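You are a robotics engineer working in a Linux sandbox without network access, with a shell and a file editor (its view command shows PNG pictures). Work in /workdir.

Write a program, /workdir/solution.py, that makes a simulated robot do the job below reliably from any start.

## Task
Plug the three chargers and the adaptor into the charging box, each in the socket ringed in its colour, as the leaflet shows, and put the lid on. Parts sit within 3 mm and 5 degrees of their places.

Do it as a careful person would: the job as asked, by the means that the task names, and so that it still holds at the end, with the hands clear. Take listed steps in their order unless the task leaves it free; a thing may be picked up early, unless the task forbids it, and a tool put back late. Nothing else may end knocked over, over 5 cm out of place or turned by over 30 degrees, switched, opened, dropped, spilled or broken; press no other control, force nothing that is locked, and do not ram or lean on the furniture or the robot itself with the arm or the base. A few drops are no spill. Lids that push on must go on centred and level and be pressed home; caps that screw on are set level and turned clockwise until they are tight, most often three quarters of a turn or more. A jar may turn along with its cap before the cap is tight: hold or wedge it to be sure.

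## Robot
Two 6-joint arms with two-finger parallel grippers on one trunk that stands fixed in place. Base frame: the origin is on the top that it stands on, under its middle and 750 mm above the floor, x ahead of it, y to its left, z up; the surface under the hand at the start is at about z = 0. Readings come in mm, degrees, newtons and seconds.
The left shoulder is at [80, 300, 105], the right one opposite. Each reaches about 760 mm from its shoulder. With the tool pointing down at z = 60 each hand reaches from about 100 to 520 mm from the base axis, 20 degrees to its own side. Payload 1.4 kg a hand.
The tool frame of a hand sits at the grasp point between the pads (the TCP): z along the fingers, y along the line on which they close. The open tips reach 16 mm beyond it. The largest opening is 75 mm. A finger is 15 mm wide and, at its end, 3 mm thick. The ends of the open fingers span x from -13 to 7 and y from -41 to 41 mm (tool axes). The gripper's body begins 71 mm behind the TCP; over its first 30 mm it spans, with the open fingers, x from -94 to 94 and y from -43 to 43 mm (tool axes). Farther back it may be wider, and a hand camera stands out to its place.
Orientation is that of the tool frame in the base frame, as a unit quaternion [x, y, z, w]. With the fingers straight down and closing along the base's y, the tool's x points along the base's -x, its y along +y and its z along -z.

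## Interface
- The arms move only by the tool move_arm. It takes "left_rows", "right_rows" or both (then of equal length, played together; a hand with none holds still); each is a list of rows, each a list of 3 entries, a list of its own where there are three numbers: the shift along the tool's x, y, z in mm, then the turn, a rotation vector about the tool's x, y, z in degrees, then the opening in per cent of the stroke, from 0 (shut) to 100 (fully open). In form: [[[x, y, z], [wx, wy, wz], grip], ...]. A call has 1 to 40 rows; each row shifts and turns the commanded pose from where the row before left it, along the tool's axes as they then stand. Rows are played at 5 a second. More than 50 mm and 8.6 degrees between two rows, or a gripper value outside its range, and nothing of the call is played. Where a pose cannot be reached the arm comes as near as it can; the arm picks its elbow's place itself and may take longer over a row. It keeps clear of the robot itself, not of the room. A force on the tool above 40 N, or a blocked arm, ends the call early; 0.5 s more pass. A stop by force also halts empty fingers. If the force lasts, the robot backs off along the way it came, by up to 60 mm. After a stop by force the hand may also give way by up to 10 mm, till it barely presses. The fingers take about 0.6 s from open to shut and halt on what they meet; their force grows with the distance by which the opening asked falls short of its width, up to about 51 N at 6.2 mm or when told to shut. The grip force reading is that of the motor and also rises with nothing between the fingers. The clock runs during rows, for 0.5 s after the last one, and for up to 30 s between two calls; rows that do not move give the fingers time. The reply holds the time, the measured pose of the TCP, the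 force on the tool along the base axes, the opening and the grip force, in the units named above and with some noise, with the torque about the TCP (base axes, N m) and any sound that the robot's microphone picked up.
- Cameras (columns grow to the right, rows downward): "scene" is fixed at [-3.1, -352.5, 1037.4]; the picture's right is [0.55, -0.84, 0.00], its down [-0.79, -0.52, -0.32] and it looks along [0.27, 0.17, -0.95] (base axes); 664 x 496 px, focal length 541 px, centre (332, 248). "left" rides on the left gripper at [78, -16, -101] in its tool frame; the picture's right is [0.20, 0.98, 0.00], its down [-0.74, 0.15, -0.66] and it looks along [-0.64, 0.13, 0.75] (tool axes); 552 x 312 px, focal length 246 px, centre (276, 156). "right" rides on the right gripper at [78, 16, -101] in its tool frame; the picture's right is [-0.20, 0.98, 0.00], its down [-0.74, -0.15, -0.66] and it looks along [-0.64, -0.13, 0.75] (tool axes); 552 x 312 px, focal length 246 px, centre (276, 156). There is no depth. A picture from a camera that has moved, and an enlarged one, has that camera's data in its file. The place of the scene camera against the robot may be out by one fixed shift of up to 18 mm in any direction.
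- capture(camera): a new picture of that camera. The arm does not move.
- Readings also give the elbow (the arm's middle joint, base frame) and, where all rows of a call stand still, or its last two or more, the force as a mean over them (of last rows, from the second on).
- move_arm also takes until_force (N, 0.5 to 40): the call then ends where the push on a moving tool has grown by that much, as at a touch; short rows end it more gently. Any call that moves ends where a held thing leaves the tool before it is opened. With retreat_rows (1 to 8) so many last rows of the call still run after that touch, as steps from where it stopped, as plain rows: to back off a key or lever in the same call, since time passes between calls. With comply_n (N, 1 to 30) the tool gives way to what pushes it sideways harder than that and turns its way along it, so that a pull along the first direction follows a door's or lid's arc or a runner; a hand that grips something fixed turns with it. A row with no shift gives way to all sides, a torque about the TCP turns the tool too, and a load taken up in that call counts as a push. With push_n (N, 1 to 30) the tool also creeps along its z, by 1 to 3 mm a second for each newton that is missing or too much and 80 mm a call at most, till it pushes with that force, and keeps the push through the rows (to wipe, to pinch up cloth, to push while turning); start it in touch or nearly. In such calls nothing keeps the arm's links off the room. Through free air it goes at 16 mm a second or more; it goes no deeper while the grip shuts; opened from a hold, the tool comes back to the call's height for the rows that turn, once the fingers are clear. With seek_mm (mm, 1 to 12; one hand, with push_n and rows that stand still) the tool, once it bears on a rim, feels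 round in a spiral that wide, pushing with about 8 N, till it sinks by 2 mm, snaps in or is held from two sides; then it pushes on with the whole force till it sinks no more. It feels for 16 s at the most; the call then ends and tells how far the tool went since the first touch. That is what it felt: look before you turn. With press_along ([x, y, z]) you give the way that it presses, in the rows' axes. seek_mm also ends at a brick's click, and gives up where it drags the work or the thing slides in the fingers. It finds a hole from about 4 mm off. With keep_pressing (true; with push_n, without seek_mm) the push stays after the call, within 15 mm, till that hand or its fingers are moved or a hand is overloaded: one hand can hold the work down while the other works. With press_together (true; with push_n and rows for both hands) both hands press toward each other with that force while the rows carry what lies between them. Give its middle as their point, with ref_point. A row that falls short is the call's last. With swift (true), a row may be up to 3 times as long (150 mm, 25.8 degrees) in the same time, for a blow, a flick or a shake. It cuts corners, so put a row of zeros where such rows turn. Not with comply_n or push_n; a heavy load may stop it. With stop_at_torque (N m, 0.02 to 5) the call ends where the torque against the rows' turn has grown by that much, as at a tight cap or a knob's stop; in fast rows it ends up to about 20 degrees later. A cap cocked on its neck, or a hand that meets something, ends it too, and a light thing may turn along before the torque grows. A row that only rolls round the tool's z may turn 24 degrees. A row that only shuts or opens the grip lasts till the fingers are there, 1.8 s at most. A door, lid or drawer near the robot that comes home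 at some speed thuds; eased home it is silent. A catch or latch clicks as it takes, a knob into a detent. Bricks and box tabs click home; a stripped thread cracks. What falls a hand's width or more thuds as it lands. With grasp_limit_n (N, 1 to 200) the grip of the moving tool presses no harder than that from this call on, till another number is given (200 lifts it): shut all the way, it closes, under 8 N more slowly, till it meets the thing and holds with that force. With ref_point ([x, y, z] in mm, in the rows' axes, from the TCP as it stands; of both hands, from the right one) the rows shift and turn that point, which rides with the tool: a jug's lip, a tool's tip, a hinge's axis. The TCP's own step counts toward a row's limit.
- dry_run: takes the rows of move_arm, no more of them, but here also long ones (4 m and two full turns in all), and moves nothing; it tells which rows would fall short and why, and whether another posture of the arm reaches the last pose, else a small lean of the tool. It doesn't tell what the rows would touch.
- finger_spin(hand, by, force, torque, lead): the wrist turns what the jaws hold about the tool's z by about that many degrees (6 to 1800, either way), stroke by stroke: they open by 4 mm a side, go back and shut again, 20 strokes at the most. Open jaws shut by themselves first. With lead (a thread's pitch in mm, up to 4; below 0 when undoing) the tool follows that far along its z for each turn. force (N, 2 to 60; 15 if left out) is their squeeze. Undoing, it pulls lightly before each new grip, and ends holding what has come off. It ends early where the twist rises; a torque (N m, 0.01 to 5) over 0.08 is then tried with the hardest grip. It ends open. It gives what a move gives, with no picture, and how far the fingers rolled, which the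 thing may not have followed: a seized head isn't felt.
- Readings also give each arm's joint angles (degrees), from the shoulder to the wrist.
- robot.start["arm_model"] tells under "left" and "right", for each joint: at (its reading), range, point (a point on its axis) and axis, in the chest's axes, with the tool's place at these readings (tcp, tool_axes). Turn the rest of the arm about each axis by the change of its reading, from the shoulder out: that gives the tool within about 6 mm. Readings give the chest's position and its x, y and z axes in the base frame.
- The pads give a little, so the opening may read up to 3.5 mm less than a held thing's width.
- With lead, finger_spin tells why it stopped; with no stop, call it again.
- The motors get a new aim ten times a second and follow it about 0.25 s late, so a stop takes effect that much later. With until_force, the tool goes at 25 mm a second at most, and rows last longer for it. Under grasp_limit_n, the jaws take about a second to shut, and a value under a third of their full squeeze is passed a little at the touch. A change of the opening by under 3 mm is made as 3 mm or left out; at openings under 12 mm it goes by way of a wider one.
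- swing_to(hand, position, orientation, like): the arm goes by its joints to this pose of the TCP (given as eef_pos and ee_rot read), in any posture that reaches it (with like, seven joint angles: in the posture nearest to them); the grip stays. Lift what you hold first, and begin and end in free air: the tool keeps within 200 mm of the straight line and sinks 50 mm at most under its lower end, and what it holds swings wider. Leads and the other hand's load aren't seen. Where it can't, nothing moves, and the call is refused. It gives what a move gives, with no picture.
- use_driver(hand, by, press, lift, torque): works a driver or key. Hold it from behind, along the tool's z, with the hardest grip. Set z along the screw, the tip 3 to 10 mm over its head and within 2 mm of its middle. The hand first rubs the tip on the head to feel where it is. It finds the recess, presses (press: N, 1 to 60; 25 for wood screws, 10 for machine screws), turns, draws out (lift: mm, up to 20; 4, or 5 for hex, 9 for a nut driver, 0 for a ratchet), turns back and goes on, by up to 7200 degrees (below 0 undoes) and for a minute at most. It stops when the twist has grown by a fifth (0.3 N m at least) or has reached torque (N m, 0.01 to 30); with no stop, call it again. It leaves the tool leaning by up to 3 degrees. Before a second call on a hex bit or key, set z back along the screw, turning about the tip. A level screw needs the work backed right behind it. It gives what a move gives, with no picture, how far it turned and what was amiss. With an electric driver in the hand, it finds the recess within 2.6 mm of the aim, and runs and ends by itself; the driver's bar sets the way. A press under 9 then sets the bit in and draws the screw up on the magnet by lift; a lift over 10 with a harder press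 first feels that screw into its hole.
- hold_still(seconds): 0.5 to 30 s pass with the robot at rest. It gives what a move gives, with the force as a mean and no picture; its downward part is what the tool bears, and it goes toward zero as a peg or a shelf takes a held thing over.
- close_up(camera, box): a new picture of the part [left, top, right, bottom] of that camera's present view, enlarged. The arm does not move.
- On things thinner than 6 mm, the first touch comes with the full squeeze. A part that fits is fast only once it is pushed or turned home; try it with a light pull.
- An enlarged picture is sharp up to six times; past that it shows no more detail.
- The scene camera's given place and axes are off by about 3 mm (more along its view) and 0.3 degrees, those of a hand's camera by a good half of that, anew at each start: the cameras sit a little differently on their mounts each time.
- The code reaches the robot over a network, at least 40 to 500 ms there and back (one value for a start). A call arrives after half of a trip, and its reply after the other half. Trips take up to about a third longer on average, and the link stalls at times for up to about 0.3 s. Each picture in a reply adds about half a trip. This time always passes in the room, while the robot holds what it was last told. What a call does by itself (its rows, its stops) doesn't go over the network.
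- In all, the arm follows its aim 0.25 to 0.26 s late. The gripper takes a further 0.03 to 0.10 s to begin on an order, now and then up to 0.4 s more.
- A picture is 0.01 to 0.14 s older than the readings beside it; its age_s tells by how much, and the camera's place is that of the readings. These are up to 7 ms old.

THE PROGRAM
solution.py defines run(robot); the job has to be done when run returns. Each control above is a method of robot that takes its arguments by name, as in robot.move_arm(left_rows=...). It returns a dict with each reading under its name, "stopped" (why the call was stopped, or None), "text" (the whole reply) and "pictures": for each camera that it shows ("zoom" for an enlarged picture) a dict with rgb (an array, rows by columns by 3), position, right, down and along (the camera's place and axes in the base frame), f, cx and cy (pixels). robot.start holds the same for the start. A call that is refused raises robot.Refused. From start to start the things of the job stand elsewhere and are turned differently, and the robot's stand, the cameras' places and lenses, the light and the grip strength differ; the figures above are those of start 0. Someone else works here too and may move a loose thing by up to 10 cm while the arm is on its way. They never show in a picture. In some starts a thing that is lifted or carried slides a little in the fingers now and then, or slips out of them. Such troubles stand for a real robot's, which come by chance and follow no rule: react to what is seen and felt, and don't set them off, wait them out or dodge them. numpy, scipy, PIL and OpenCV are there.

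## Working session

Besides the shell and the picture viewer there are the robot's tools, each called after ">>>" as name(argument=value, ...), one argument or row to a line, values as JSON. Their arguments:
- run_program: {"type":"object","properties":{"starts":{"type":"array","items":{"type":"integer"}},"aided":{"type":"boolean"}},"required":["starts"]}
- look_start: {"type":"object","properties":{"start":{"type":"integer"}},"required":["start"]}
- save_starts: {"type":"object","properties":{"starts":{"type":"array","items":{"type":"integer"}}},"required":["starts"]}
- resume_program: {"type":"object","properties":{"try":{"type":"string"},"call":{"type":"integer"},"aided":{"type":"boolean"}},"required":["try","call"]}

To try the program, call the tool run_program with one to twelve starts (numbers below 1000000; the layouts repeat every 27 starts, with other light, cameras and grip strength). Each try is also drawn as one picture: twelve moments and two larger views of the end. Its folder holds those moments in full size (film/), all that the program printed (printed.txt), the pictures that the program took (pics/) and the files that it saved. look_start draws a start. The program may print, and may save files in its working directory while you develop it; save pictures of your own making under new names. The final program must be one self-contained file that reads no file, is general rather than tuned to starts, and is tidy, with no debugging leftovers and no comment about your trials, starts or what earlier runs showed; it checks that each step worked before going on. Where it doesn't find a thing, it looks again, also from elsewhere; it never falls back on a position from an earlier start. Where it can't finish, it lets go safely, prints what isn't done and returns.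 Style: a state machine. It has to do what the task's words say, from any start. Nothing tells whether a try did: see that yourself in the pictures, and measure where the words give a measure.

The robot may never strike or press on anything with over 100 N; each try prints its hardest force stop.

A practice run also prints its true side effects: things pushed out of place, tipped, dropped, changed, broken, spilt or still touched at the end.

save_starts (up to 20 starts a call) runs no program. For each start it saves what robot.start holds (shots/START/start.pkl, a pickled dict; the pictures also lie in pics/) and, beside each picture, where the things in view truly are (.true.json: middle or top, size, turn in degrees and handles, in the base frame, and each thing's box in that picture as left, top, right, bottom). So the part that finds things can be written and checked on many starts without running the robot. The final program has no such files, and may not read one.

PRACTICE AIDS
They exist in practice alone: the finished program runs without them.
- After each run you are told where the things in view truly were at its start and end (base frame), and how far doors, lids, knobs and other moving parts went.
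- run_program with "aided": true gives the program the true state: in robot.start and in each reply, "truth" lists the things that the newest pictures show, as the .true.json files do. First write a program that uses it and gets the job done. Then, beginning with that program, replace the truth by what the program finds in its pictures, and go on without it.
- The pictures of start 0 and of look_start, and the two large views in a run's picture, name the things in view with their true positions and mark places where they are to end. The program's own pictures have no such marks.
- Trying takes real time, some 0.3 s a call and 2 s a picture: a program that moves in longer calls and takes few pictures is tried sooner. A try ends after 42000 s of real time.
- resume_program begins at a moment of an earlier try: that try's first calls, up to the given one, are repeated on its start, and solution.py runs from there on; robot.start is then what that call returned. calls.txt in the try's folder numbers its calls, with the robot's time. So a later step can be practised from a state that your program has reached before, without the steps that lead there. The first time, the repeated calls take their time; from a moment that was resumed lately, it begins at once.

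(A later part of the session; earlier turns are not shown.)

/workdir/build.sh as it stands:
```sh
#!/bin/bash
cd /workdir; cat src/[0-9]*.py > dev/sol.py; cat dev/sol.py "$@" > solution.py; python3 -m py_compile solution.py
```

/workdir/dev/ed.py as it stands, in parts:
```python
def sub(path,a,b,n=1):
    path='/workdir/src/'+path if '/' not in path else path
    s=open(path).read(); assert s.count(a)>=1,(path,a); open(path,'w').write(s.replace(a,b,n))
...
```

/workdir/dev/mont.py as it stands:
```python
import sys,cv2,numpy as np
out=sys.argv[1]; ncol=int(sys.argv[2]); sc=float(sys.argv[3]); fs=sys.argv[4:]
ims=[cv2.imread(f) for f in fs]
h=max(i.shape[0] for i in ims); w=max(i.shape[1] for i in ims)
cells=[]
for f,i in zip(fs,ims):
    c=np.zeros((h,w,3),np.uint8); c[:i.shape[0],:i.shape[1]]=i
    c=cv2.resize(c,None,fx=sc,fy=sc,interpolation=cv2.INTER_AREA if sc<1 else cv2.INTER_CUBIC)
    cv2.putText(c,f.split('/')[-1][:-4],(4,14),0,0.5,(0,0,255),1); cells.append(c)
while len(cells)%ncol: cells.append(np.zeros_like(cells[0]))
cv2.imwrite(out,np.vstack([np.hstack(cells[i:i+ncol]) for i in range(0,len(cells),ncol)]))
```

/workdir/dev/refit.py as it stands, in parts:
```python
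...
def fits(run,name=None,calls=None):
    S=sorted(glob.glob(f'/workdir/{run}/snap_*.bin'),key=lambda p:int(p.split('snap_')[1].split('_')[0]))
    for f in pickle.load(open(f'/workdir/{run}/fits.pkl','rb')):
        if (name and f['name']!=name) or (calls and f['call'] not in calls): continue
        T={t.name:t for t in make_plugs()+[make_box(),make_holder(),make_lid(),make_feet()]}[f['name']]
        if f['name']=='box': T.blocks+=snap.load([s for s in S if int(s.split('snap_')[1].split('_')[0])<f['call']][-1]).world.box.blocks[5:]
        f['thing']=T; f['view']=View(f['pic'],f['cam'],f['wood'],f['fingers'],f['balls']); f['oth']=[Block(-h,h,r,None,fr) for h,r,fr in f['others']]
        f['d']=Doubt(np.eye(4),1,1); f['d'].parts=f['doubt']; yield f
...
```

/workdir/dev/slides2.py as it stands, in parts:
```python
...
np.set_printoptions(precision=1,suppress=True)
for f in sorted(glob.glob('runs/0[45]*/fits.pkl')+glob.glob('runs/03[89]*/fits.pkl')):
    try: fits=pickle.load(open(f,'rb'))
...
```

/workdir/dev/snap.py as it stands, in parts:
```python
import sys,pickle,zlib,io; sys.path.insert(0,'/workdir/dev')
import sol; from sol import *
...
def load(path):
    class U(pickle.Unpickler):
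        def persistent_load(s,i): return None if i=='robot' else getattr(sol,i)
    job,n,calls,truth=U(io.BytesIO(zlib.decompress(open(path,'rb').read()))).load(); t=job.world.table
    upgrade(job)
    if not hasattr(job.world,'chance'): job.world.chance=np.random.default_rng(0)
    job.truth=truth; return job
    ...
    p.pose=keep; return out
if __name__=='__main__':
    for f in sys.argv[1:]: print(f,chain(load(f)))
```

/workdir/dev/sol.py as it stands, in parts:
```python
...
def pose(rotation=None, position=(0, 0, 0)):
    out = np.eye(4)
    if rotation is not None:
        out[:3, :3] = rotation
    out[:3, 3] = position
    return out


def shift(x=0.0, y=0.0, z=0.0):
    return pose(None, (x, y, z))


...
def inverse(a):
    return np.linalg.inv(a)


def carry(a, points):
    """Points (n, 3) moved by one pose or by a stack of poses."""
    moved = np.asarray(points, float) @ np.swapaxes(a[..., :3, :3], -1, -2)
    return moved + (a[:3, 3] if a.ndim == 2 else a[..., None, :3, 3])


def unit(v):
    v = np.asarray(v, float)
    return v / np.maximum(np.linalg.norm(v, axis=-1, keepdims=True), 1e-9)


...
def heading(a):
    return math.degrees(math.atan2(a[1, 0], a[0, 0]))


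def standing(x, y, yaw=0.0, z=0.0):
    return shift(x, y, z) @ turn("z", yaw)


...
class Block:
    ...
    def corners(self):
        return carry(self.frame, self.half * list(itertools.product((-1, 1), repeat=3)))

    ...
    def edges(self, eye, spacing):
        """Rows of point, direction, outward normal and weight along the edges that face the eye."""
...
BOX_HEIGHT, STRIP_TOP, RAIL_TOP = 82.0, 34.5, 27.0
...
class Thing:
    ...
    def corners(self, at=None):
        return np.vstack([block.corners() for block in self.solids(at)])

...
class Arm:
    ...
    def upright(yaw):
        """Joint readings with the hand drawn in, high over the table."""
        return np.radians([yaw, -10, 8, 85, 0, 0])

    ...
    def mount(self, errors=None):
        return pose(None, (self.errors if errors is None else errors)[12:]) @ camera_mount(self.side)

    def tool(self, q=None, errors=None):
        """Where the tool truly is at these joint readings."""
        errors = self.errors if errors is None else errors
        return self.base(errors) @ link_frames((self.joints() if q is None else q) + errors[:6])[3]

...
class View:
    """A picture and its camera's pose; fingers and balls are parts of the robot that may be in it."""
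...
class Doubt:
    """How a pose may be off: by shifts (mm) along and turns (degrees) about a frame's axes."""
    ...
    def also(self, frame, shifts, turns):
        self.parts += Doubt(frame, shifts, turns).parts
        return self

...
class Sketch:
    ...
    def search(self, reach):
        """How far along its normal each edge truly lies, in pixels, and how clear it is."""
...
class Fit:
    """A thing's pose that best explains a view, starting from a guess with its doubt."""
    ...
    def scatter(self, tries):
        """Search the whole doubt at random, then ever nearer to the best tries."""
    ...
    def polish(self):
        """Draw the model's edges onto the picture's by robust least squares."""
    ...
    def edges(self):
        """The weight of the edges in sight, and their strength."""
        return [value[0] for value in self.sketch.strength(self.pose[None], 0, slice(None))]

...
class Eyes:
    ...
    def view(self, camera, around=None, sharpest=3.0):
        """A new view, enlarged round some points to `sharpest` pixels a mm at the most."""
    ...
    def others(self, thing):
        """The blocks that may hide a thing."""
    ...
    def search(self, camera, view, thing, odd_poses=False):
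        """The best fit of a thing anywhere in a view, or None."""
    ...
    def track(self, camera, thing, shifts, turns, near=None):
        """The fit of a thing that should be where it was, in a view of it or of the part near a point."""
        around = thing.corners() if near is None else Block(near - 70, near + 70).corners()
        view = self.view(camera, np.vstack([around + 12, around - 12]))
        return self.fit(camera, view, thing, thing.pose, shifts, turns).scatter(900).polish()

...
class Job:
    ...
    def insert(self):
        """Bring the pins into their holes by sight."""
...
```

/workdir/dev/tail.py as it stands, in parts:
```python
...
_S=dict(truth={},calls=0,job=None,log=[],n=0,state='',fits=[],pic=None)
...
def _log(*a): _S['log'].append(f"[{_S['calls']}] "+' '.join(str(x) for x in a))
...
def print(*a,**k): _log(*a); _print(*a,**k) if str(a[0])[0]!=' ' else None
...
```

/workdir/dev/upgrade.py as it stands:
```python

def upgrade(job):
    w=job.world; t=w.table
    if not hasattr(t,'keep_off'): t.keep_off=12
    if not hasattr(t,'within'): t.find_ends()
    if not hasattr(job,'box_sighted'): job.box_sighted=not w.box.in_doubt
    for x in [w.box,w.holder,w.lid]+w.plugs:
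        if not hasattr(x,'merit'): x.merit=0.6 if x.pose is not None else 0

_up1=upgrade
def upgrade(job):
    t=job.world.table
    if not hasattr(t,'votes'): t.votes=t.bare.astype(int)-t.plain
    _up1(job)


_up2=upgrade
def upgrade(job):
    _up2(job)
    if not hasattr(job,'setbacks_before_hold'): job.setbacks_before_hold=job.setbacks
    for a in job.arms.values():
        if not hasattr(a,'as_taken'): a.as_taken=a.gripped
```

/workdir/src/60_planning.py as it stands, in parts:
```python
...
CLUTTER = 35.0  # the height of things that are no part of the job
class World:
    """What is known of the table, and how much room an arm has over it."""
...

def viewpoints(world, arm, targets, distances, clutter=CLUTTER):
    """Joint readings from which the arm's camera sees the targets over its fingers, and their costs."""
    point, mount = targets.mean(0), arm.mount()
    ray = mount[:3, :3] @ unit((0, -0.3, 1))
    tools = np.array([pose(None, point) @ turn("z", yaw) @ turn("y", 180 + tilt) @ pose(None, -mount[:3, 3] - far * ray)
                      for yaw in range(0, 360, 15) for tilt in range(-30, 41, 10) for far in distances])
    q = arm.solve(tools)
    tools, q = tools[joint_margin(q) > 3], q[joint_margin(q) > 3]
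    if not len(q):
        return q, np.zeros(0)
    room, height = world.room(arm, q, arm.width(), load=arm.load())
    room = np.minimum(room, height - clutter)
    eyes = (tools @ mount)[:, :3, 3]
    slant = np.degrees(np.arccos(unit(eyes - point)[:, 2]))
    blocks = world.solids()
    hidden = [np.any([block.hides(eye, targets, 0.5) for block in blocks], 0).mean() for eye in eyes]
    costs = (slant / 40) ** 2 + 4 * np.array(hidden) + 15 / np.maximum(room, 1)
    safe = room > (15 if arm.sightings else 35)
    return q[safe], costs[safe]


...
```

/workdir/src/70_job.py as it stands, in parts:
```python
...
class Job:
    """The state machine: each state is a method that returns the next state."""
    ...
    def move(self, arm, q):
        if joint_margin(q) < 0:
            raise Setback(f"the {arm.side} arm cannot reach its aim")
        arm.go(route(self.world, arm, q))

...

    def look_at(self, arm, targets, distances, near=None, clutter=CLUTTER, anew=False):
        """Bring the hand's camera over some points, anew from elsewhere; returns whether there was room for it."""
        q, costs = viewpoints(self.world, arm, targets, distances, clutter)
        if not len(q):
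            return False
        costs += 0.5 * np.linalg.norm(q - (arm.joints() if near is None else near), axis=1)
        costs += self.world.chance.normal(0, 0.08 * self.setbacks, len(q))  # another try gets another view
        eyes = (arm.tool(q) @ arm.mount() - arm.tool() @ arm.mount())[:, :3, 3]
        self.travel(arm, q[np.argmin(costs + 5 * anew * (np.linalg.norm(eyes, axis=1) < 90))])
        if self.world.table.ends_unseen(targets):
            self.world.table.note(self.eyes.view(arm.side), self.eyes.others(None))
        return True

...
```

>>> run_program(
  starts=[444,445,446],
)

```text
start 444: the program ran to its end; ended at 781 s after 456 calls; force stops 0; side effects: none; picture: runs/074_start444/film.png
truly, at the start (base frame, mm): blue charger middle [88.0, 44.0, 13.0], turned -5.0 degrees; black charger middle [132.0, 131.0, 17.0], turned -66.0 degrees; pink charger middle [57.0, -86.0, 14.0], turned 63.0 degrees; grey adaptor middle [430.0, 107.0, 20.0], turned 133.0 degrees; charging box lid middle [319.0, 330.0, 18.0], turned -1.0 degrees; battery cover middle [350.0, 450.0, 8.0], turned -105.0 degrees; charger holder middle [320.0, -155.0, 14.0], turned -90.0 degrees; charging box cord middle [543.0, -148.0, 21.0]; leaflet middle [598.0, 145.0, 133.0], turned -90.0 degrees; camera battery middle [230.0, 460.0, 14.0], turned -15.0 degrees; charging box middle [270.0, 80.0, 41.0], turned -90.0 degrees; camera body middle [337.0, 534.0, 18.0], turned -78.0 degrees; charging box plug middle [687.0, -220.0, 160.0], turned -90.0 degrees; steel thumb nut middle [225.0, 550.0, 8.0], turned 90.0 degrees; leaflet middle [559.0, 690.0, 133.0], turned -90.0 degrees
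truly, at the end (base frame, mm): charging box lid middle [269.0, 81.0, 94.0], turned -90.0 degrees; camera battery middle [230.0, 460.0, 14.0], turned -15.0 degrees; battery cover middle [350.0, 450.0, 8.0], turned -105.0 degrees; camera body middle [337.0, 534.0, 18.0], turned -78.0 degrees; charger holder middle [320.0, -151.0, 14.0], turned -91.0 degrees; charging box cord middle [543.0, -148.0, 21.0]; charging box middle [270.0, 80.0, 41.0], turned -90.0 degrees; wrist cuff middle [235.0, 840.0, 44.0], turned -82.0 degrees; leaflet middle [559.0, 690.0, 133.0], turned -90.0 degrees

start 445: the program ran to its end; ended at 1006 s after 644 calls; force stops 0; side effects: none; picture: runs/074_start445/film.png
truly, at the start (base frame, mm): blue charger middle [400.0, -187.0, 13.0], turned -75.0 degrees; black charger middle [394.0, -371.0, 17.0], turned 175.0 degrees; pink charger middle [98.0, -599.0, 14.0], turned 153.0 degrees; grey adaptor middle [202.0, -509.0, 26.0], turned -163.0 degrees; charging box lid middle [217.0, -83.0, 18.0], turned -176.0 degrees; leaflet middle [559.0, 290.0, 133.0], turned -90.0 degrees; charging box middle [270.0, -320.0, 41.0], turned -90.0 degrees; leaflet middle [596.0, -274.0, 133.0], turned -88.0 degrees; camera body middle [337.0, 134.0, 18.0], turned -78.0 degrees; camera bracket middle [356.0, 488.0, 9.0], turned -96.0 degrees; wrist cuff middle [235.0, 440.0, 44.0], turned -82.0 degrees; steel thumb nut middle [225.0, 150.0, 8.0], turned 90.0 degrees; battery cover middle [350.0, 50.0, 8.0], turned -105.0 degrees; charger holder middle [320.0, -555.0, 14.0], turned -90.0 degrees; camera battery middle [230.0, 60.0, 14.0], turned -15.0 degrees; charging box cord middle [543.0, -548.0, 21.0]
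truly, at the end (base frame, mm): charging box lid middle [270.0, -320.0, 94.0], turned 90.0 degrees; wrist cuff middle [235.0, 440.0, 44.0], turned -82.0 degrees; charging box middle [270.0, -320.0, 41.0], turned -90.0 degrees; camera bracket middle [356.0, 488.0, 9.0], turned -96.0 degrees; charger holder middle [320.0, -556.0, 14.0], turned -90.0 degrees; leaflet middle [596.0, -274.0, 133.0], turned -88.0 degrees; steel thumb nut middle [225.0, 150.0, 8.0], turned 90.0 degrees; charging box cord middle [543.0, -548.0, 21.0]; camera body middle [337.0, 134.0, 18.0], turned -78.0 degrees; leaflet middle [559.0, 290.0, 133.0], turned -90.0 degrees; camera battery middle [230.0, 60.0, 14.0], turned -15.0 degrees

start 446: the program ran to its end; ended at 941 s after 533 calls; force stops 0; side effects: none; picture: runs/074_start446/film.png
truly, at the start (base frame, mm): blue charger middle [392.0, -413.0, 13.0], turned 135.0 degrees; black charger middle [134.0, -435.0, 17.0], turned -40.0 degrees; pink charger middle [385.0, -309.0, 14.0], turned -105.0 degrees; grey adaptor middle [132.0, -647.0, 25.0], turned 58.0 degrees; charging box lid middle [245.0, -87.0, 18.0], turned -12.0 degrees; leaflet middle [559.0, 290.0, 133.0], turned -90.0 degrees; charging box middle [270.0, -320.0, 41.0], turned -90.0 degrees; leaflet middle [598.0, -290.0, 133.0], turned -90.0 degrees; camera body middle [337.0, 134.0, 18.0], turned -78.0 degrees; camera bracket middle [356.0, 488.0, 9.0], turned -96.0 degrees; steel thumb nut middle [225.0, 150.0, 8.0], turned 90.0 degrees; battery cover middle [350.0, 50.0, 8.0], turned -105.0 degrees; camera battery middle [230.0, 60.0, 14.0], turned -15.0 degrees; charging box cord middle [543.0, -548.0, 21.0]; charger holder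 middle [259.0, -585.0, 14.0], turned -89.0 degrees
truly, at the end (base frame, mm): charging box lid middle [269.0, -327.0, 94.0], turned 90.0 degrees; charging box middle [270.0, -320.0, 41.0], turned -90.0 degrees; camera bracket middle [356.0, 488.0, 9.0], turned -96.0 degrees; charger holder middle [260.0, -587.0, 14.0], turned -88.0 degrees; steel thumb nut middle [225.0, 150.0, 8.0], turned 90.0 degrees; leaflet middle [598.0, -290.0, 133.0], turned -90.0 degrees; charging box cord middle [543.0, -548.0, 21.0]; camera body middle [337.0, 134.0, 18.0], turned -78.0 degrees; leaflet middle [559.0, 290.0, 133.0], turned -90.0 degrees; camera battery middle [230.0, 60.0, 14.0], turned -15.0 degrees
```

```bash
cd /workdir; python3 dev/mont.py view/lid446.png 3 0.8 $(ls runs/074_start446/pics/*.png | tail -9); ./build.sh dev/tail.py
```

```text
(no output)
```

View /workdir/view/lid446.png

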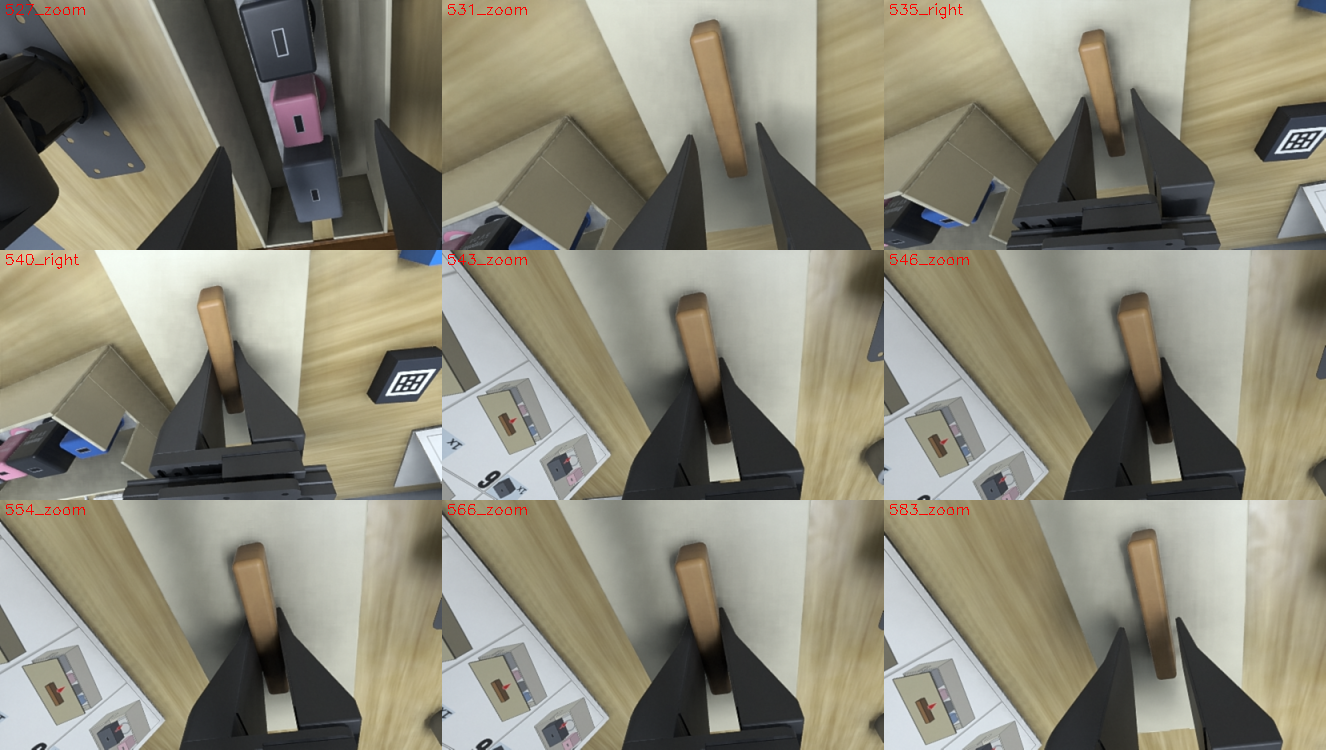

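>>> run_program(
  starts=[446],
  aided=true,
)

```text
start 446: the program ran to its end; ended at 1100 s after 661 calls; force stops 0; side effects: none; picture: runs/075_start446/film.png
truly, at the start (base frame, mm): blue charger middle [392.0, -413.0, 13.0], turned 135.0 degrees; black charger middle [134.0, -435.0, 17.0], turned -40.0 degrees; pink charger middle [385.0, -309.0, 14.0], turned -105.0 degrees; grey adaptor middle [132.0, -647.0, 25.0], turned 58.0 degrees; charging box lid middle [245.0, -87.0, 18.0], turned -12.0 degrees; leaflet middle [559.0, 290.0, 133.0], turned -90.0 degrees; charging box middle [270.0, -320.0, 41.0], turned -90.0 degrees; leaflet middle [598.0, -290.0, 133.0], turned -90.0 degrees; camera body middle [337.0, 134.0, 18.0], turned -78.0 degrees; camera bracket middle [356.0, 488.0, 9.0], turned -96.0 degrees; steel thumb nut middle [225.0, 150.0, 8.0], turned 90.0 degrees; battery cover middle [350.0, 50.0, 8.0], turned -105.0 degrees; camera battery middle [230.0, 60.0, 14.0], turned -15.0 degrees; charging box cord middle [543.0, -548.0, 21.0]; charger holder middle [259.0, -585.0, 14.0], turned -89.0 degrees
truly, at the end (base frame, mm): charging box lid middle [270.0, -327.0, 94.0], turned -90.0 degrees; charging box middle [270.0, -320.0, 41.0], turned -90.0 degrees; camera bracket middle [356.0, 488.0, 9.0], turned -96.0 degrees; charger holder middle [260.0, -584.0, 14.0], turned -91.0 degrees; steel thumb nut middle [225.0, 150.0, 8.0], turned 90.0 degrees; leaflet middle [598.0, -290.0, 133.0], turned -90.0 degrees; charging box cord middle [543.0, -548.0, 21.0]; camera body middle [337.0, 134.0, 18.0], turned -78.0 degrees; leaflet middle [559.0, 290.0, 133.0], turned -90.0 degrees; camera battery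 middle [230.0, 60.0, 14.0], turned -15.0 degrees
setback set_down the right arm was stopped in row 6 (right hand): the held thing left the tool; the commanded pose is now the measured one; setback withdraw the black part has slipped out; setback check_lid the lid does not lie flat on the box; setback take the right arm was stopped in row 5 (right hand): the held thing left the tool; the commanded pose is now the measured one; setback withdraw the lid part has slipped out;
```

```bash
cd /workdir; n=$(grep -n '== sight_box' runs/075_start446/log.txt | head -1 | cut -d: -f1); tail -n +$((n-4)) runs/075_start446/log.txt | grep -v 'settle\|   move\|== choose\|== bring\|== withdraw' | cut -c1-175 | sed 's/ li[0-9.]*//; s/real=[0-9]*//' | head -70
```

```text
[487]   fitd m0.69 sh0.77 st0.91 li0.79 moved [-0.6  1.9  0.1] [-0.4 -0.1 -0.2] err [0.3 0.5 0.1]
[488] == sight_box  t=813 
[491]   fit box m0.48 sh0.34 st0.81 moved [-1.4  0.3 -0.4] [ 0.2  0.3 -0.3] err [ 1.8 -5.2 -0.2]
[491] == taked right w12.0 tilt 0 q[43. 12. 24. 55. -0. 52.] t=818 
[494]   fitd m0.62 sh0.65 st0.81 li0.92 moved [2.4 0.5 0.4] [ 0.6 -0.3  0.3] err [2.7 1.  0.5]
[497]   fitd m0.62 sh0.62 st0.84 li0.90 moved [ 0.5 -0.3  0.5] [ 1.3 -0.2 -0.1] err [3.2 0.7 1. ]
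[502]   heldd m0.58 sh0.56 st0.80 li0.91 moved [0.6 0.1 0.4] [ 0.5 -0.2 -0.1] err [ 1.9 -0.6 24.2] true [243.0, -90.0, 40.0] 1
[503] == cover rim [ 271. -325.   76.] tilt 1 q[  7. -13.  32.  71.  -1. -86.] t=834 
[505]   heldd m0.53 sh0.56 st0.75 li0.91 moved [-0.3  0.6  0.3] [ 0.3  0.5 -0. ] err [  0.6  -1.9 124. ] true [273.0, -320.0, 141.0] 2
[505]   heldd m0.54 sh0.56 st0.75 li0.91 moved [-0.2  0.7  0.3] [ 0.3  0.5 -0. ] err [  0.7  -1.8 123.9] true [273.0, -320.0, 141.0] 2
[507]   heldd m0.53 sh0.56 st0.74 li0.91 moved [-0.2  0.6  0.3] [ 0.3  0.5 -0. ] err [  0.9  -0.8 100.5] true [269.0, -324.0, 118.0] 1
[507]   heldd m0.53 sh0.56 st0.75 li0.91 moved [-0.2  0.6  0.3] [ 0.3  0.5 -0. ] err [  0.9  -0.8 100.5] true [269.0, -324.0, 118.0] 1
[512]   d_miss [1.8 3.  5.6] [270.0, -325.0, 97.0] [270.0, -320.0, 41.0]
[515]   heldd m0.52 sh0.56 st0.75 li0.91 moved [-0.5  0.8  0.2] [0.8 1.3 0.2] err [  0.4  -1.8 103.9] true [271.0, -322.0, 122.0] 1
[515]   heldd m0.52 sh0.55 st0.75 li0.91 moved [-0.5  0.9  0.1] [0.9 1.3 0.2] err [  0.4  -1.7 103.8] true [271.0, -322.0, 122.0] 1
[522]   d_miss [1.9 3.6 6. ] [269.0, -324.0, 97.0] [270.0, -320.0, 41.0]
[525]   heldd m0.52 sh0.56 st0.74 li0.91 moved [-0.5  1.   0.2] [1.1 1.4 0.1] err [  1.2  -2.  101.6] true [270.0, -322.0, 119.0] 1
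[525]   heldd m0.53 sh0.56 st0.75 li0.91 moved [-0.4  1.2  0. ] [1.6 1.2 0.2] err [  1.3  -1.8 101.5] true [270.0, -322.0, 119.0] 1
[532]   d_miss [0.8 3.3 5.3] [269.0, -323.0, 97.0] [270.0, -320.0, 41.0]
[539] == check_lid  t=904 
[540]   fitd m0.57 sh0.55 st0.80 li0.91 moved [-0.4  0.3 -1.1] [0.4 1.2 0. ] err [ 0.8 -1.2 78.6]
[540]   d_miss [1.4 2.7 4.6] [269.0, -323.0, 97.0] [270.0, -320.0, 41.0]
[540] !! SETBACK thed does not lie flat on the box
[544] == inspect  t=910 
[547]   fitd m0.72 sh0.83 st0.86 li0.93 moved [ 3.2 -2.3  1.5] [-0.4 -1.6 -0.4] err [ 3.9 -3.6 80.1]
[548]   fitd m0.73 sh0.83 st0.87 li0.93 moved [-0.  -0.1 -0. ] [0. 0. 0.] err [ 3.9 -3.6 80. ]
[549] == sight_box  t=916 
[549] == taked right w12.0 tilt -1 q[-16. -12.  29.  72.  -1.  71.] t=916 
[552]   fitd m0.61 sh0.64 st0.83 li0.89 moved [-1.9 -1.3 -1. ] [-0.4 -0.5  0.2] err [ 2.  -4.9 79. ]
[556]   fitd m0.64 sh0.63 st0.87 li0.86 moved [-0.2  0.9  0.1] [0.  0.2 0.3] err [ 1.8 -4.1 79.1]
[559]   heldd m0.57 sh0.56 st0.81 li0.87 moved [ 0.2  0.  -0.2] [ 0.1 -0.6  0.1] err [  0.9  -3.8 110.3] true [271.0, -324.0, 128.0] 1
[560] == set_down table [246. -88.   0.] tilt 0 q[43. 12. 23. 55. -0. 51.] t=930 
[562]   heldd m0.58 sh0.56 st0.82 li0.90 moved [-0.   0.2 -0.2] [ 0.7 -0.   0.1] err [ 3.7  0.1 38.3] true [250.0, -88.0, 54.0] 2
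[568] == inspect  t=946 
[571]   fitd m0.61 sh0.84 st0.82 li0.75 moved [1.1 1.4 0.7] [-0.3 -0.1 -0.6] err [2.  0.1 0.7]
[572] == sight_box  t=951 
[576]   fit box m0.46 sh0.33 st0.79 moved [1.  0.7 0. ] [ 0.  -0.1  0.2] err [ 2.8 -4.6 -0.1]
[576] == taked right w12.0 tilt 0 q[43. 12. 23. 55. -0. 51.] t=957 
[579]   fitd m0.64 sh0.65 st0.85 li0.93 moved [ 1.4  0.8 -0.2] [ 1.1 -0.5  1. ] err [3.4 0.9 0.5]
[582]   fitd m0.63 sh0.62 st0.84 li0.90 moved [ 0.5 -0.1  0.3] [ 0.7  0.  -0.2] err [4.  0.8 0.8]
[586] !! SETBACK the right arm was stopped in row 5 (right hand): the held thing left the tool; the commanded pose is now the measured one
[590] !! SETBACK thed part has slipped out
[595] == survey  t=986 
[598]   fitd m0.73 sh1.00 st0.90 li0.86 moved [ -1.5   0.8 -82.6] [-1.5  0.1 -0.1] err [ 2.  -1.1 -0.6]
[598]   fitd m0.79 sh1.00 st0.90 li0.87 moved [ 0.5 -0.  -0.9] [ 0.1 -0.2 -0. ] err [ 2.5 -1.1 -1.5]
[598] == inspect  t=990 
[601]   fitd m0.60 sh0.84 st0.81 li0.76 moved [-0.   2.9  0.3] [-0.2 -0.1 -0.4] err [1.6 1.9 0.3]
[602] == sight_box  t=996 
[605]   fit box m0.47 sh0.33 st0.79 moved [-0.5 -0.7  0. ] [-0.  -0.  -0.2] err [ 2.3 -5.3 -0.1]
[605] == taked right w12.0 tilt 0 q[43. 11. 24. 54. -0. 52.] t=1001 
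[608]   fitd m0.63 sh0.64 st0.84 li0.92 moved [ 2.  -0.4  0.1] [ 1.  -0.5  0.6] err [3.6 1.5 0.4]
[611]   fitd m0.63 sh0.62 st0.84 li0.91 moved [0.  0.2 0.3] [ 0.7 -0.   0. ] err [3.6 1.7 0.7]
[616]   heldd m0.58 sh0.56 st0.81 li0.92 moved [ 1.1 -0.   0.3] [ 0.5 -0.3 -0.2] err [ 2.1 -0.4 24. ] true [240.0, -91.0, 40.0] 1
[617] == cover rim [ 271. -325.   76.] tilt 1 q[  7. -14.  32.  71.  -1. -86.] t=1017 
[619]   heldd m0.53 sh0.56 st0.75 li0.91 moved [-0.2  1.1  0.2] [ 0.3  0.5 -0.2] err [  0.4  -1.3 124.7] true [274.0, -319.0, 142.0] 1
[619]   heldd m0.54 sh0.56 st0.75 li0.91 moved [-0.2  1.2  0.2] [ 0.4  0.5 -0.1] err [  0.4  -1.2 124.6] true [274.0, -319.0, 142.0] 1
[622]   heldd m0.54 sh0.56 st0.76 li0.92 moved [-0.2  1.2  0.2] [ 0.3  0.6 -0.1] err [  0.7  -1.1 100.5] true [271.0, -324.0, 118.0] 2
[622]   heldd m0.54 sh0.56 st0.76 li0.92 moved [-0.2  1.2  0.2] [ 0.3  0.6 -0.1] err [  0.7  -1.1 100.4] true [271.0, -324.0, 118.0] 2
[629]   d_miss [0.9 2.6 2.9] [270.0, -325.0, 97.0] [270.0, -320.0, 41.0]
[633]   heldd m0.53 sh0.56 st0.76 li0.90 moved [-0.5  1.   0.4] [-0.2  1.4  0.1] err [  0.7  -1.  102.2] true [271.0, -324.0, 120.0] 1
[633]   heldd m0.53 sh0.56 st0.76 li0.89 moved [-0.5  1.   0.4] [-0.2  1.4  0.1] err [  0.7  -1.  102.2] true [271.0, -324.0, 120.0] 1
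[641]   d_miss [1.7 3.3 3.7] [269.0, -325.0, 97.0] [270.0, -320.0, 41.0]
[644]   heldd m0.52 sh0.55 st0.75 li0.91 moved [-0.5  0.9  0.4] [-0.5  1.4  0.2] err [  1.5  -0.9 102.5] true [270.0, -324.0, 120.0] 2
[644]   heldd m0.52 sh0.55 st0.75 li0.91 moved [-0.5  0.9  0.5] [-0.6  1.5  0.2] err [  1.5  -0.9 102.6] true [270.0, -324.0, 120.0] 2
[651]   d_miss [3.2 0.6 1.1] [270.0, -327.0, 95.0] [270.0, -320.0, 41.0]
[659] == check_lid  t=1095 
[660]   fitd m0.58 sh0.54 st0.82 li0.90 moved [-0.4  0.9 -1.4] [1.4 1.  0. ] err [ 0.2 -1.  75.6]
[660]   d_miss [ 3.7 -0.3  3.2] [270.0, -327.0, 94.0] [270.0, -320.0, 41.0]
[660] == next_part  t=1095 
[660] == finish  t=1095 
```

```bash
cd /workdir && grep 'fit box\|errors\|== insert' runs/075_start446/log.txt | cut -c1-150 | sed 's/ li[0-9.]*//; s/real=[0-9]*//' | awk '/insert|errors/{print; n=0; next} {n++; if(n<=2) print}' | tail -16; python3 dev/mont.py view/a.png 2 0.9 runs/075_start446/f491_fit_box.jpg runs/075_start446/f660_fit_lid.jpg
python3 - <<'E'
import re,glob,numpy as np
rows=[]
for f in sorted(glob.glob('runs/0[4567]*/log.txt')):
    L=open(f).read().split('\n')
    for i,l in enumerate(L):
        if '== sight_box' in l:
            b=[m for m in L[i+1:i+6] if 'fit box' in m]
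            h=[m for m in L[i+1:i+45] if 'held lid' in m and 'true' in m]
            if not b or len(h)<3 or 'err [' not in b[-1]: continue
            e=lambda s:np.array(re.search(r'err \[(.*?)\]',s)[1].split(),float)
            miss=[m for m in L[i:] if 'lid_miss' in m]
            rows.append((f[5:-8],*(e(b[-1])-e(h[2]))[:2].round(1),len(miss))); break
a=np.array([r[1:] for r in rows]); print(len(a),'mean',a.mean(0).round(2),'sd',a.std(0).round(2))
print([r for r in rows if abs(r[2])>2.4 or abs(r[1])>2.4 or r[3]>2].__repr__().replace('np.float64',''))
E
```

```text
[3]   fit box m0.62 sh0.55 st0.86 moved [-2.7 -1.8  1.9] [-0.6 -0.2 -0.5] err [-0.7 -1.8  1.9]
[3]   fit box m0.26 sh0.58 st0.75 moved [-2.7 -1.5  2.1] [-0.5 -0.2 -0.4] err [-0.7 18.5  2.1]
[40]    errors [-0.2 -0.2 -0.5  0.9  0.2  3.3] [ 3.  -3.7 -1.7] [ 0.1 -0.5 -0. ] [-0.4 -2.1  0.1] res  [1.9 0.6]
[123] == insert socket [ 271. -235.   34.] tilt -14 q[ 19. -13.  40.  50.  -6.  16.] t=208 
[125]   fit box m0.68 sh0.57 st0.90 moved [3.3 2.8 0.5] [ 0.4 -0.3  0.2] err [3.8 0.2 0.5]
[128]   fit box m0.66 sh0.45 st0.94 moved [-0.2 -0.5 -0.4] [ 0.2 -0.2 -0.1] err [ 3.7 -0.3  0.1]
[260] == insert socket [ 274. -284.   35.] tilt -11 q[  5. -11.  39.  51.  -1.   1.] t=451 
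[262]   fit box m0.64 sh0.63 st0.85 moved [-0.4 -0.6  0.7] [-0.2 -0.1 -0. ] err [ 3.6 -0.   0.5]
[266]   fit box m0.66 sh0.53 st0.91 moved [-0.1 -0.4 -0. ] [ 0.1  0.2 -0.2] err [ 3.5 -0.4  0.5]
[364] == insert socket [ 273. -337.   35.] tilt -10 q[ -8. -11.  38.  53.   1. -12.] t=627 
[366]   fit box m0.55 sh0.48 st0.81 moved [ 0.  -0.1  0.5] [-0.1 -0.2  0.3] err [ 3.8 -0.6  0.7]
[370]   fit box m0.54 sh0.42 st0.84 moved [ 0.1 -0.7 -0.2] [ 0.1 -0.  -0.4] err [ 3.8 -1.3  0.5]
[462] == insert socket [ 273. -390.   34.] tilt -18 q[-21. -10.  38.  56. -17.  64.] t=776 
[464]   fit box m0.41 sh0.19 st0.82 moved [-1.  -4.3  1.3] [-0.6 -0.1  0. ] err [ 2.5 -5.5  1.2]
[467]   fit box m0.36 sh0.18 st0.78 moved [ 0.1 -1.3 -0.5] [-0.4 -0.  -0.4] err [ 2.6 -6.8  0.7]
61 mean [ 0.18 -0.79  2.1 ] sd [1.52 1.1  0.76]
[('042_start47', (-0.5), (-5.0), 2), ('051_start110', (10.1), (-2.3), 2), ('075_start446', (1.1), (-3.4), 8)]
```

View /workdir/view/a.png

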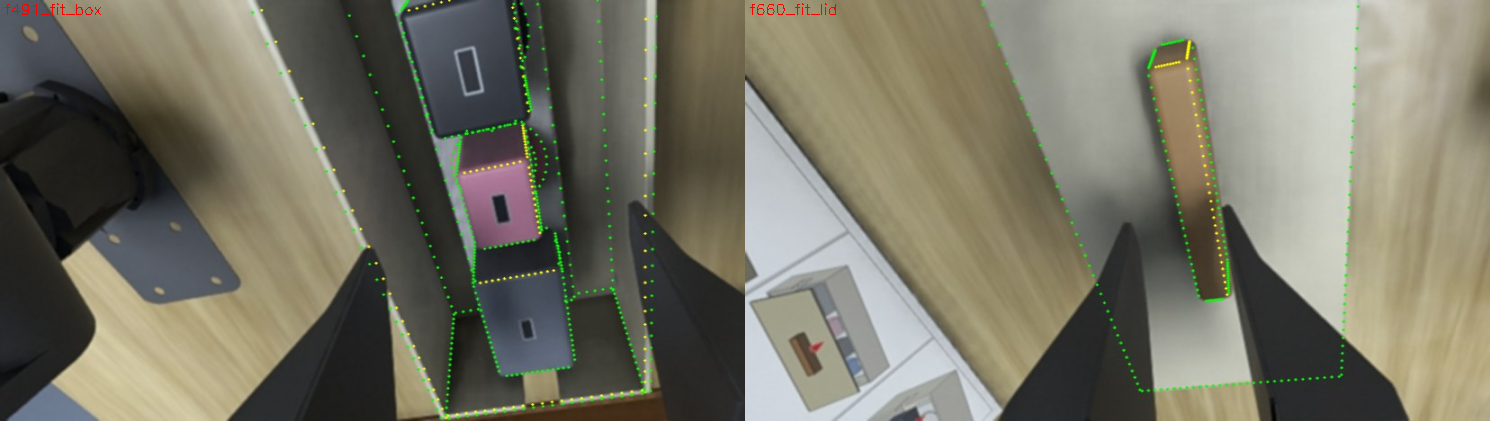

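```bash
cd /workdir; cat > dev/sightfit.py <<'E'
import sys,glob,re,pickle; sys.path.insert(0,'/workdir/dev')
from snap import *
def cases(pat):
    for d in sorted(glob.glob(pat)):
        try: L=open(d+'/log.txt').read().split('\n'); F=pickle.load(open(d+'/fits.pkl','rb'))
        except Exception: continue
        for i,l in enumerate(L):
            if '== sight_box' not in l: continue
            b=[m for m in L[i+1:i+6] if 'fit box' in m]; h=[m for m in L[i+1:i+45] if 'held lid' in m and 'true' in m]
            if not b or len(h)<3 or 'err [' not in b[0]: continue
            call=int(b[0][1:b[0].index(']')]); f=next(x for x in F if x['call']==call and x['name']=='box')
            try: job=load(f'{d}/snap_{l[1:l.index("]")].zfill(3)}_sight_box.bin')
            except Exception: continue
            yield d[5:],call,f,job,np.array(re.search(r'err \[(.*?)\]',h[2])[1].split(),float)
def fit(f,job,start,shifts,turns,cam,tries):
    v=View(f['pic'],f['cam'],f['wood'],f['fingers'],f['balls']); box=job.world.box
    fr=standing(*start[:2,3],heading(start),start[2,3])
    d=Doubt(fr,shifts,turns).also(f['cam']@inverse(job.arm.mount()),1.3*cam,0.35*cam)
    return Fit(v,box,start,d,job.eyes.others(box)).scatter(tries).polish()
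if __name__=='__main__':
    R=[]
    for name,call,f,job,le in cases(sys.argv[1]):
        t=np.array(f['truth']['centre'])*[1,1,0]; out=f'{name} {call}'; r=[]
        for sh,tu,cam,n in (((1.5,1.5,.1),(.1,.1,.4),1,900),((5,5,.1),(.1,.1,1),1,4000),((5,5,.1),(.1,.1,1),2.5,6000)):
            g=fit(f,job,f['start'],sh,tu,cam,n); e=(g.pose@shift(z=BOX_HEIGHT))[:3,3]-t-(0,0,BOX_HEIGHT); e[:2]-=le[:2]
            out+=f' | m{g.merit:.2f} st{g.edges()[1]:.2f} {e}'; r.append(np.r_[e,g.merit])
        R.append(r)
        if len(sys.argv)<3 or np.abs(np.array(r)[:,:2]).max()>2.3: print(out)
    R=np.array(R); print(len(R),'mean',R.mean(0).round(2).tolist(),'\nsd',R.std(0).round(2).tolist())
E
python3 dev/sightfit.py 'runs/075*'; timeout 500 python3 dev/sightfit.py 'runs/0[45]*' brief
```

```text
075_start446 491 | m0.48 st0.81 [ 0.6 -2.7 -0.2] | m0.48 st0.81 [ 0.5 -2.7 -0.2] | m0.48 st0.81 [ 0.6 -2.7 -0.1]
075_start446 605 | m0.47 st0.79 [ 1.  -3.4 -0.1] | m0.47 st0.79 [ 1.  -3.4 -0.1] | m0.47 st0.79 [ 1.  -3.3 -0.1]
2 mean [[0.79, -3.02, -0.12, 0.47], [0.78, -3.03, -0.14, 0.47], [0.82, -3.01, -0.09, 0.47]] 
sd [[0.24, 0.34, 0.04, 0.01], [0.24, 0.33, 0.06, 0.01], [0.22, 0.34, 0.03, 0.01]]
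4 mean [[0.4, 0.45, 0.05, 0.45], [0.4, 0.46, 0.09, 0.45], [0.38, 0.39, 0.04, 0.45]] 
sd [[0.62, 0.67, 0.14, 0.03], [0.63, 0.68, 0.1, 0.03], [0.63, 0.69, 0.15, 0.04]]
```

```bash
cd /workdir
python3 - <<'E'
import sys; sys.path.insert(0,'dev')
from ed import *
sub('60_planning.py','def viewpoints(world, arm, targets, distances, clutter=CLUTTER):','def viewpoints(world, arm, targets, distances, clutter=CLUTTER, slant=0.0):')
sub('60_planning.py','''    slant = np.degrees(np.arccos(unit(eyes - point)[:, 2]))
''','''    slants = np.degrees(np.arccos(unit(eyes - point)[:, 2]))
''')
sub('60_planning.py','costs = (slant / 40) ** 2 + 4','costs = ((slants - slant) / 40) ** 2 + 4')
sub('70_job.py','near=None, clutter=CLUTTER, anew=False):','near=None, clutter=CLUTTER, anew=False, slant=0.0):')
sub('70_job.py','q, costs = viewpoints(self.world, arm, targets, distances, clutter)\n','q, costs = viewpoints(self.world, arm, targets, distances, clutter, slant)\n')
E
cat > dev/lidtest.py <<'E'

# ---- dev: only the lid, set off-centre, then views of the closed box
_L=dict(off=None)
_ch=Job.choose
def _ch2(s):
    if len(s.waiting)>1: s.waiting=[s.world.lid]
    return _ch(s)
_ch2.__name__='choose'; Job.choose=_ch2
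_seats=World.seats
def _seats2(s,t):
    if t is not s.lid: return _seats(s,t)
    if _L['off'] is None: _L['off']=[(0,0),(0,9),(0,-9),(9,0),(-9,0),(0,-9)][int(abs(s.box.first_pose[0,3])*1000)%6]
    return [shift(*_L['off'])@p for p in _seats(s,t)]
World.seats=_seats2
Job.rock=lambda s,r:None
def _cl(s):
    w=s.world; box,lid,arm=w.box,w.lid,s.arm; V=[]
    lid.pose=s.eyes.track(arm.side,lid,(2,2,2.5),(1.5,0.8,0.8)).pose
    def keep(tag,cam):
        v=s.eyes.view(cam,np.vstack([box.corners()+15,box.corners()-15])); V.append((tag,cam,v.picture,v.pose,v.wood0,v.fingers,v.balls0,arm.tool()))
    for k,(sx,sy) in enumerate(((-1,1),(-1,-1),(-1,0),(1,0))):
        pts=[(sx*57,sy*100+d,5) for d in(-25,25)]+[(sx*40,sy*132,5)]*abs(sy)
        try:
            if s.look_at(arm,carry(box.pose,pts),(240,290,340),slant=45): keep(f'hand{k}',arm.side)
        except Setback as e: _log('no view',e)
    for k,yaws in enumerate(((50,-20),(-25,40),(90,85))):
        for a,yaw in zip(s.arms.values(),yaws): s.move(a,a.upright(yaw))
        keep(f'scene{k}','scene')
    _pk.dump((V,lid.pose,box.pose,_S['truth']),open('rim.pkl','wb'))
    return None
_cl.__name__='check_lid'; Job.check_lid=_cl
E
./build.sh dev/tail.py dev/lidtest.py; ls runs | grep '^05[12]' | tr '\n' ' '
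```

```text
051_start110 051_start214 051_start230 052_start202 052_start205 052_start207 052_start225 052_start229 052_start232 052_start240 052_start242 052_start257 052_start259 052_start269 052_start36 
```

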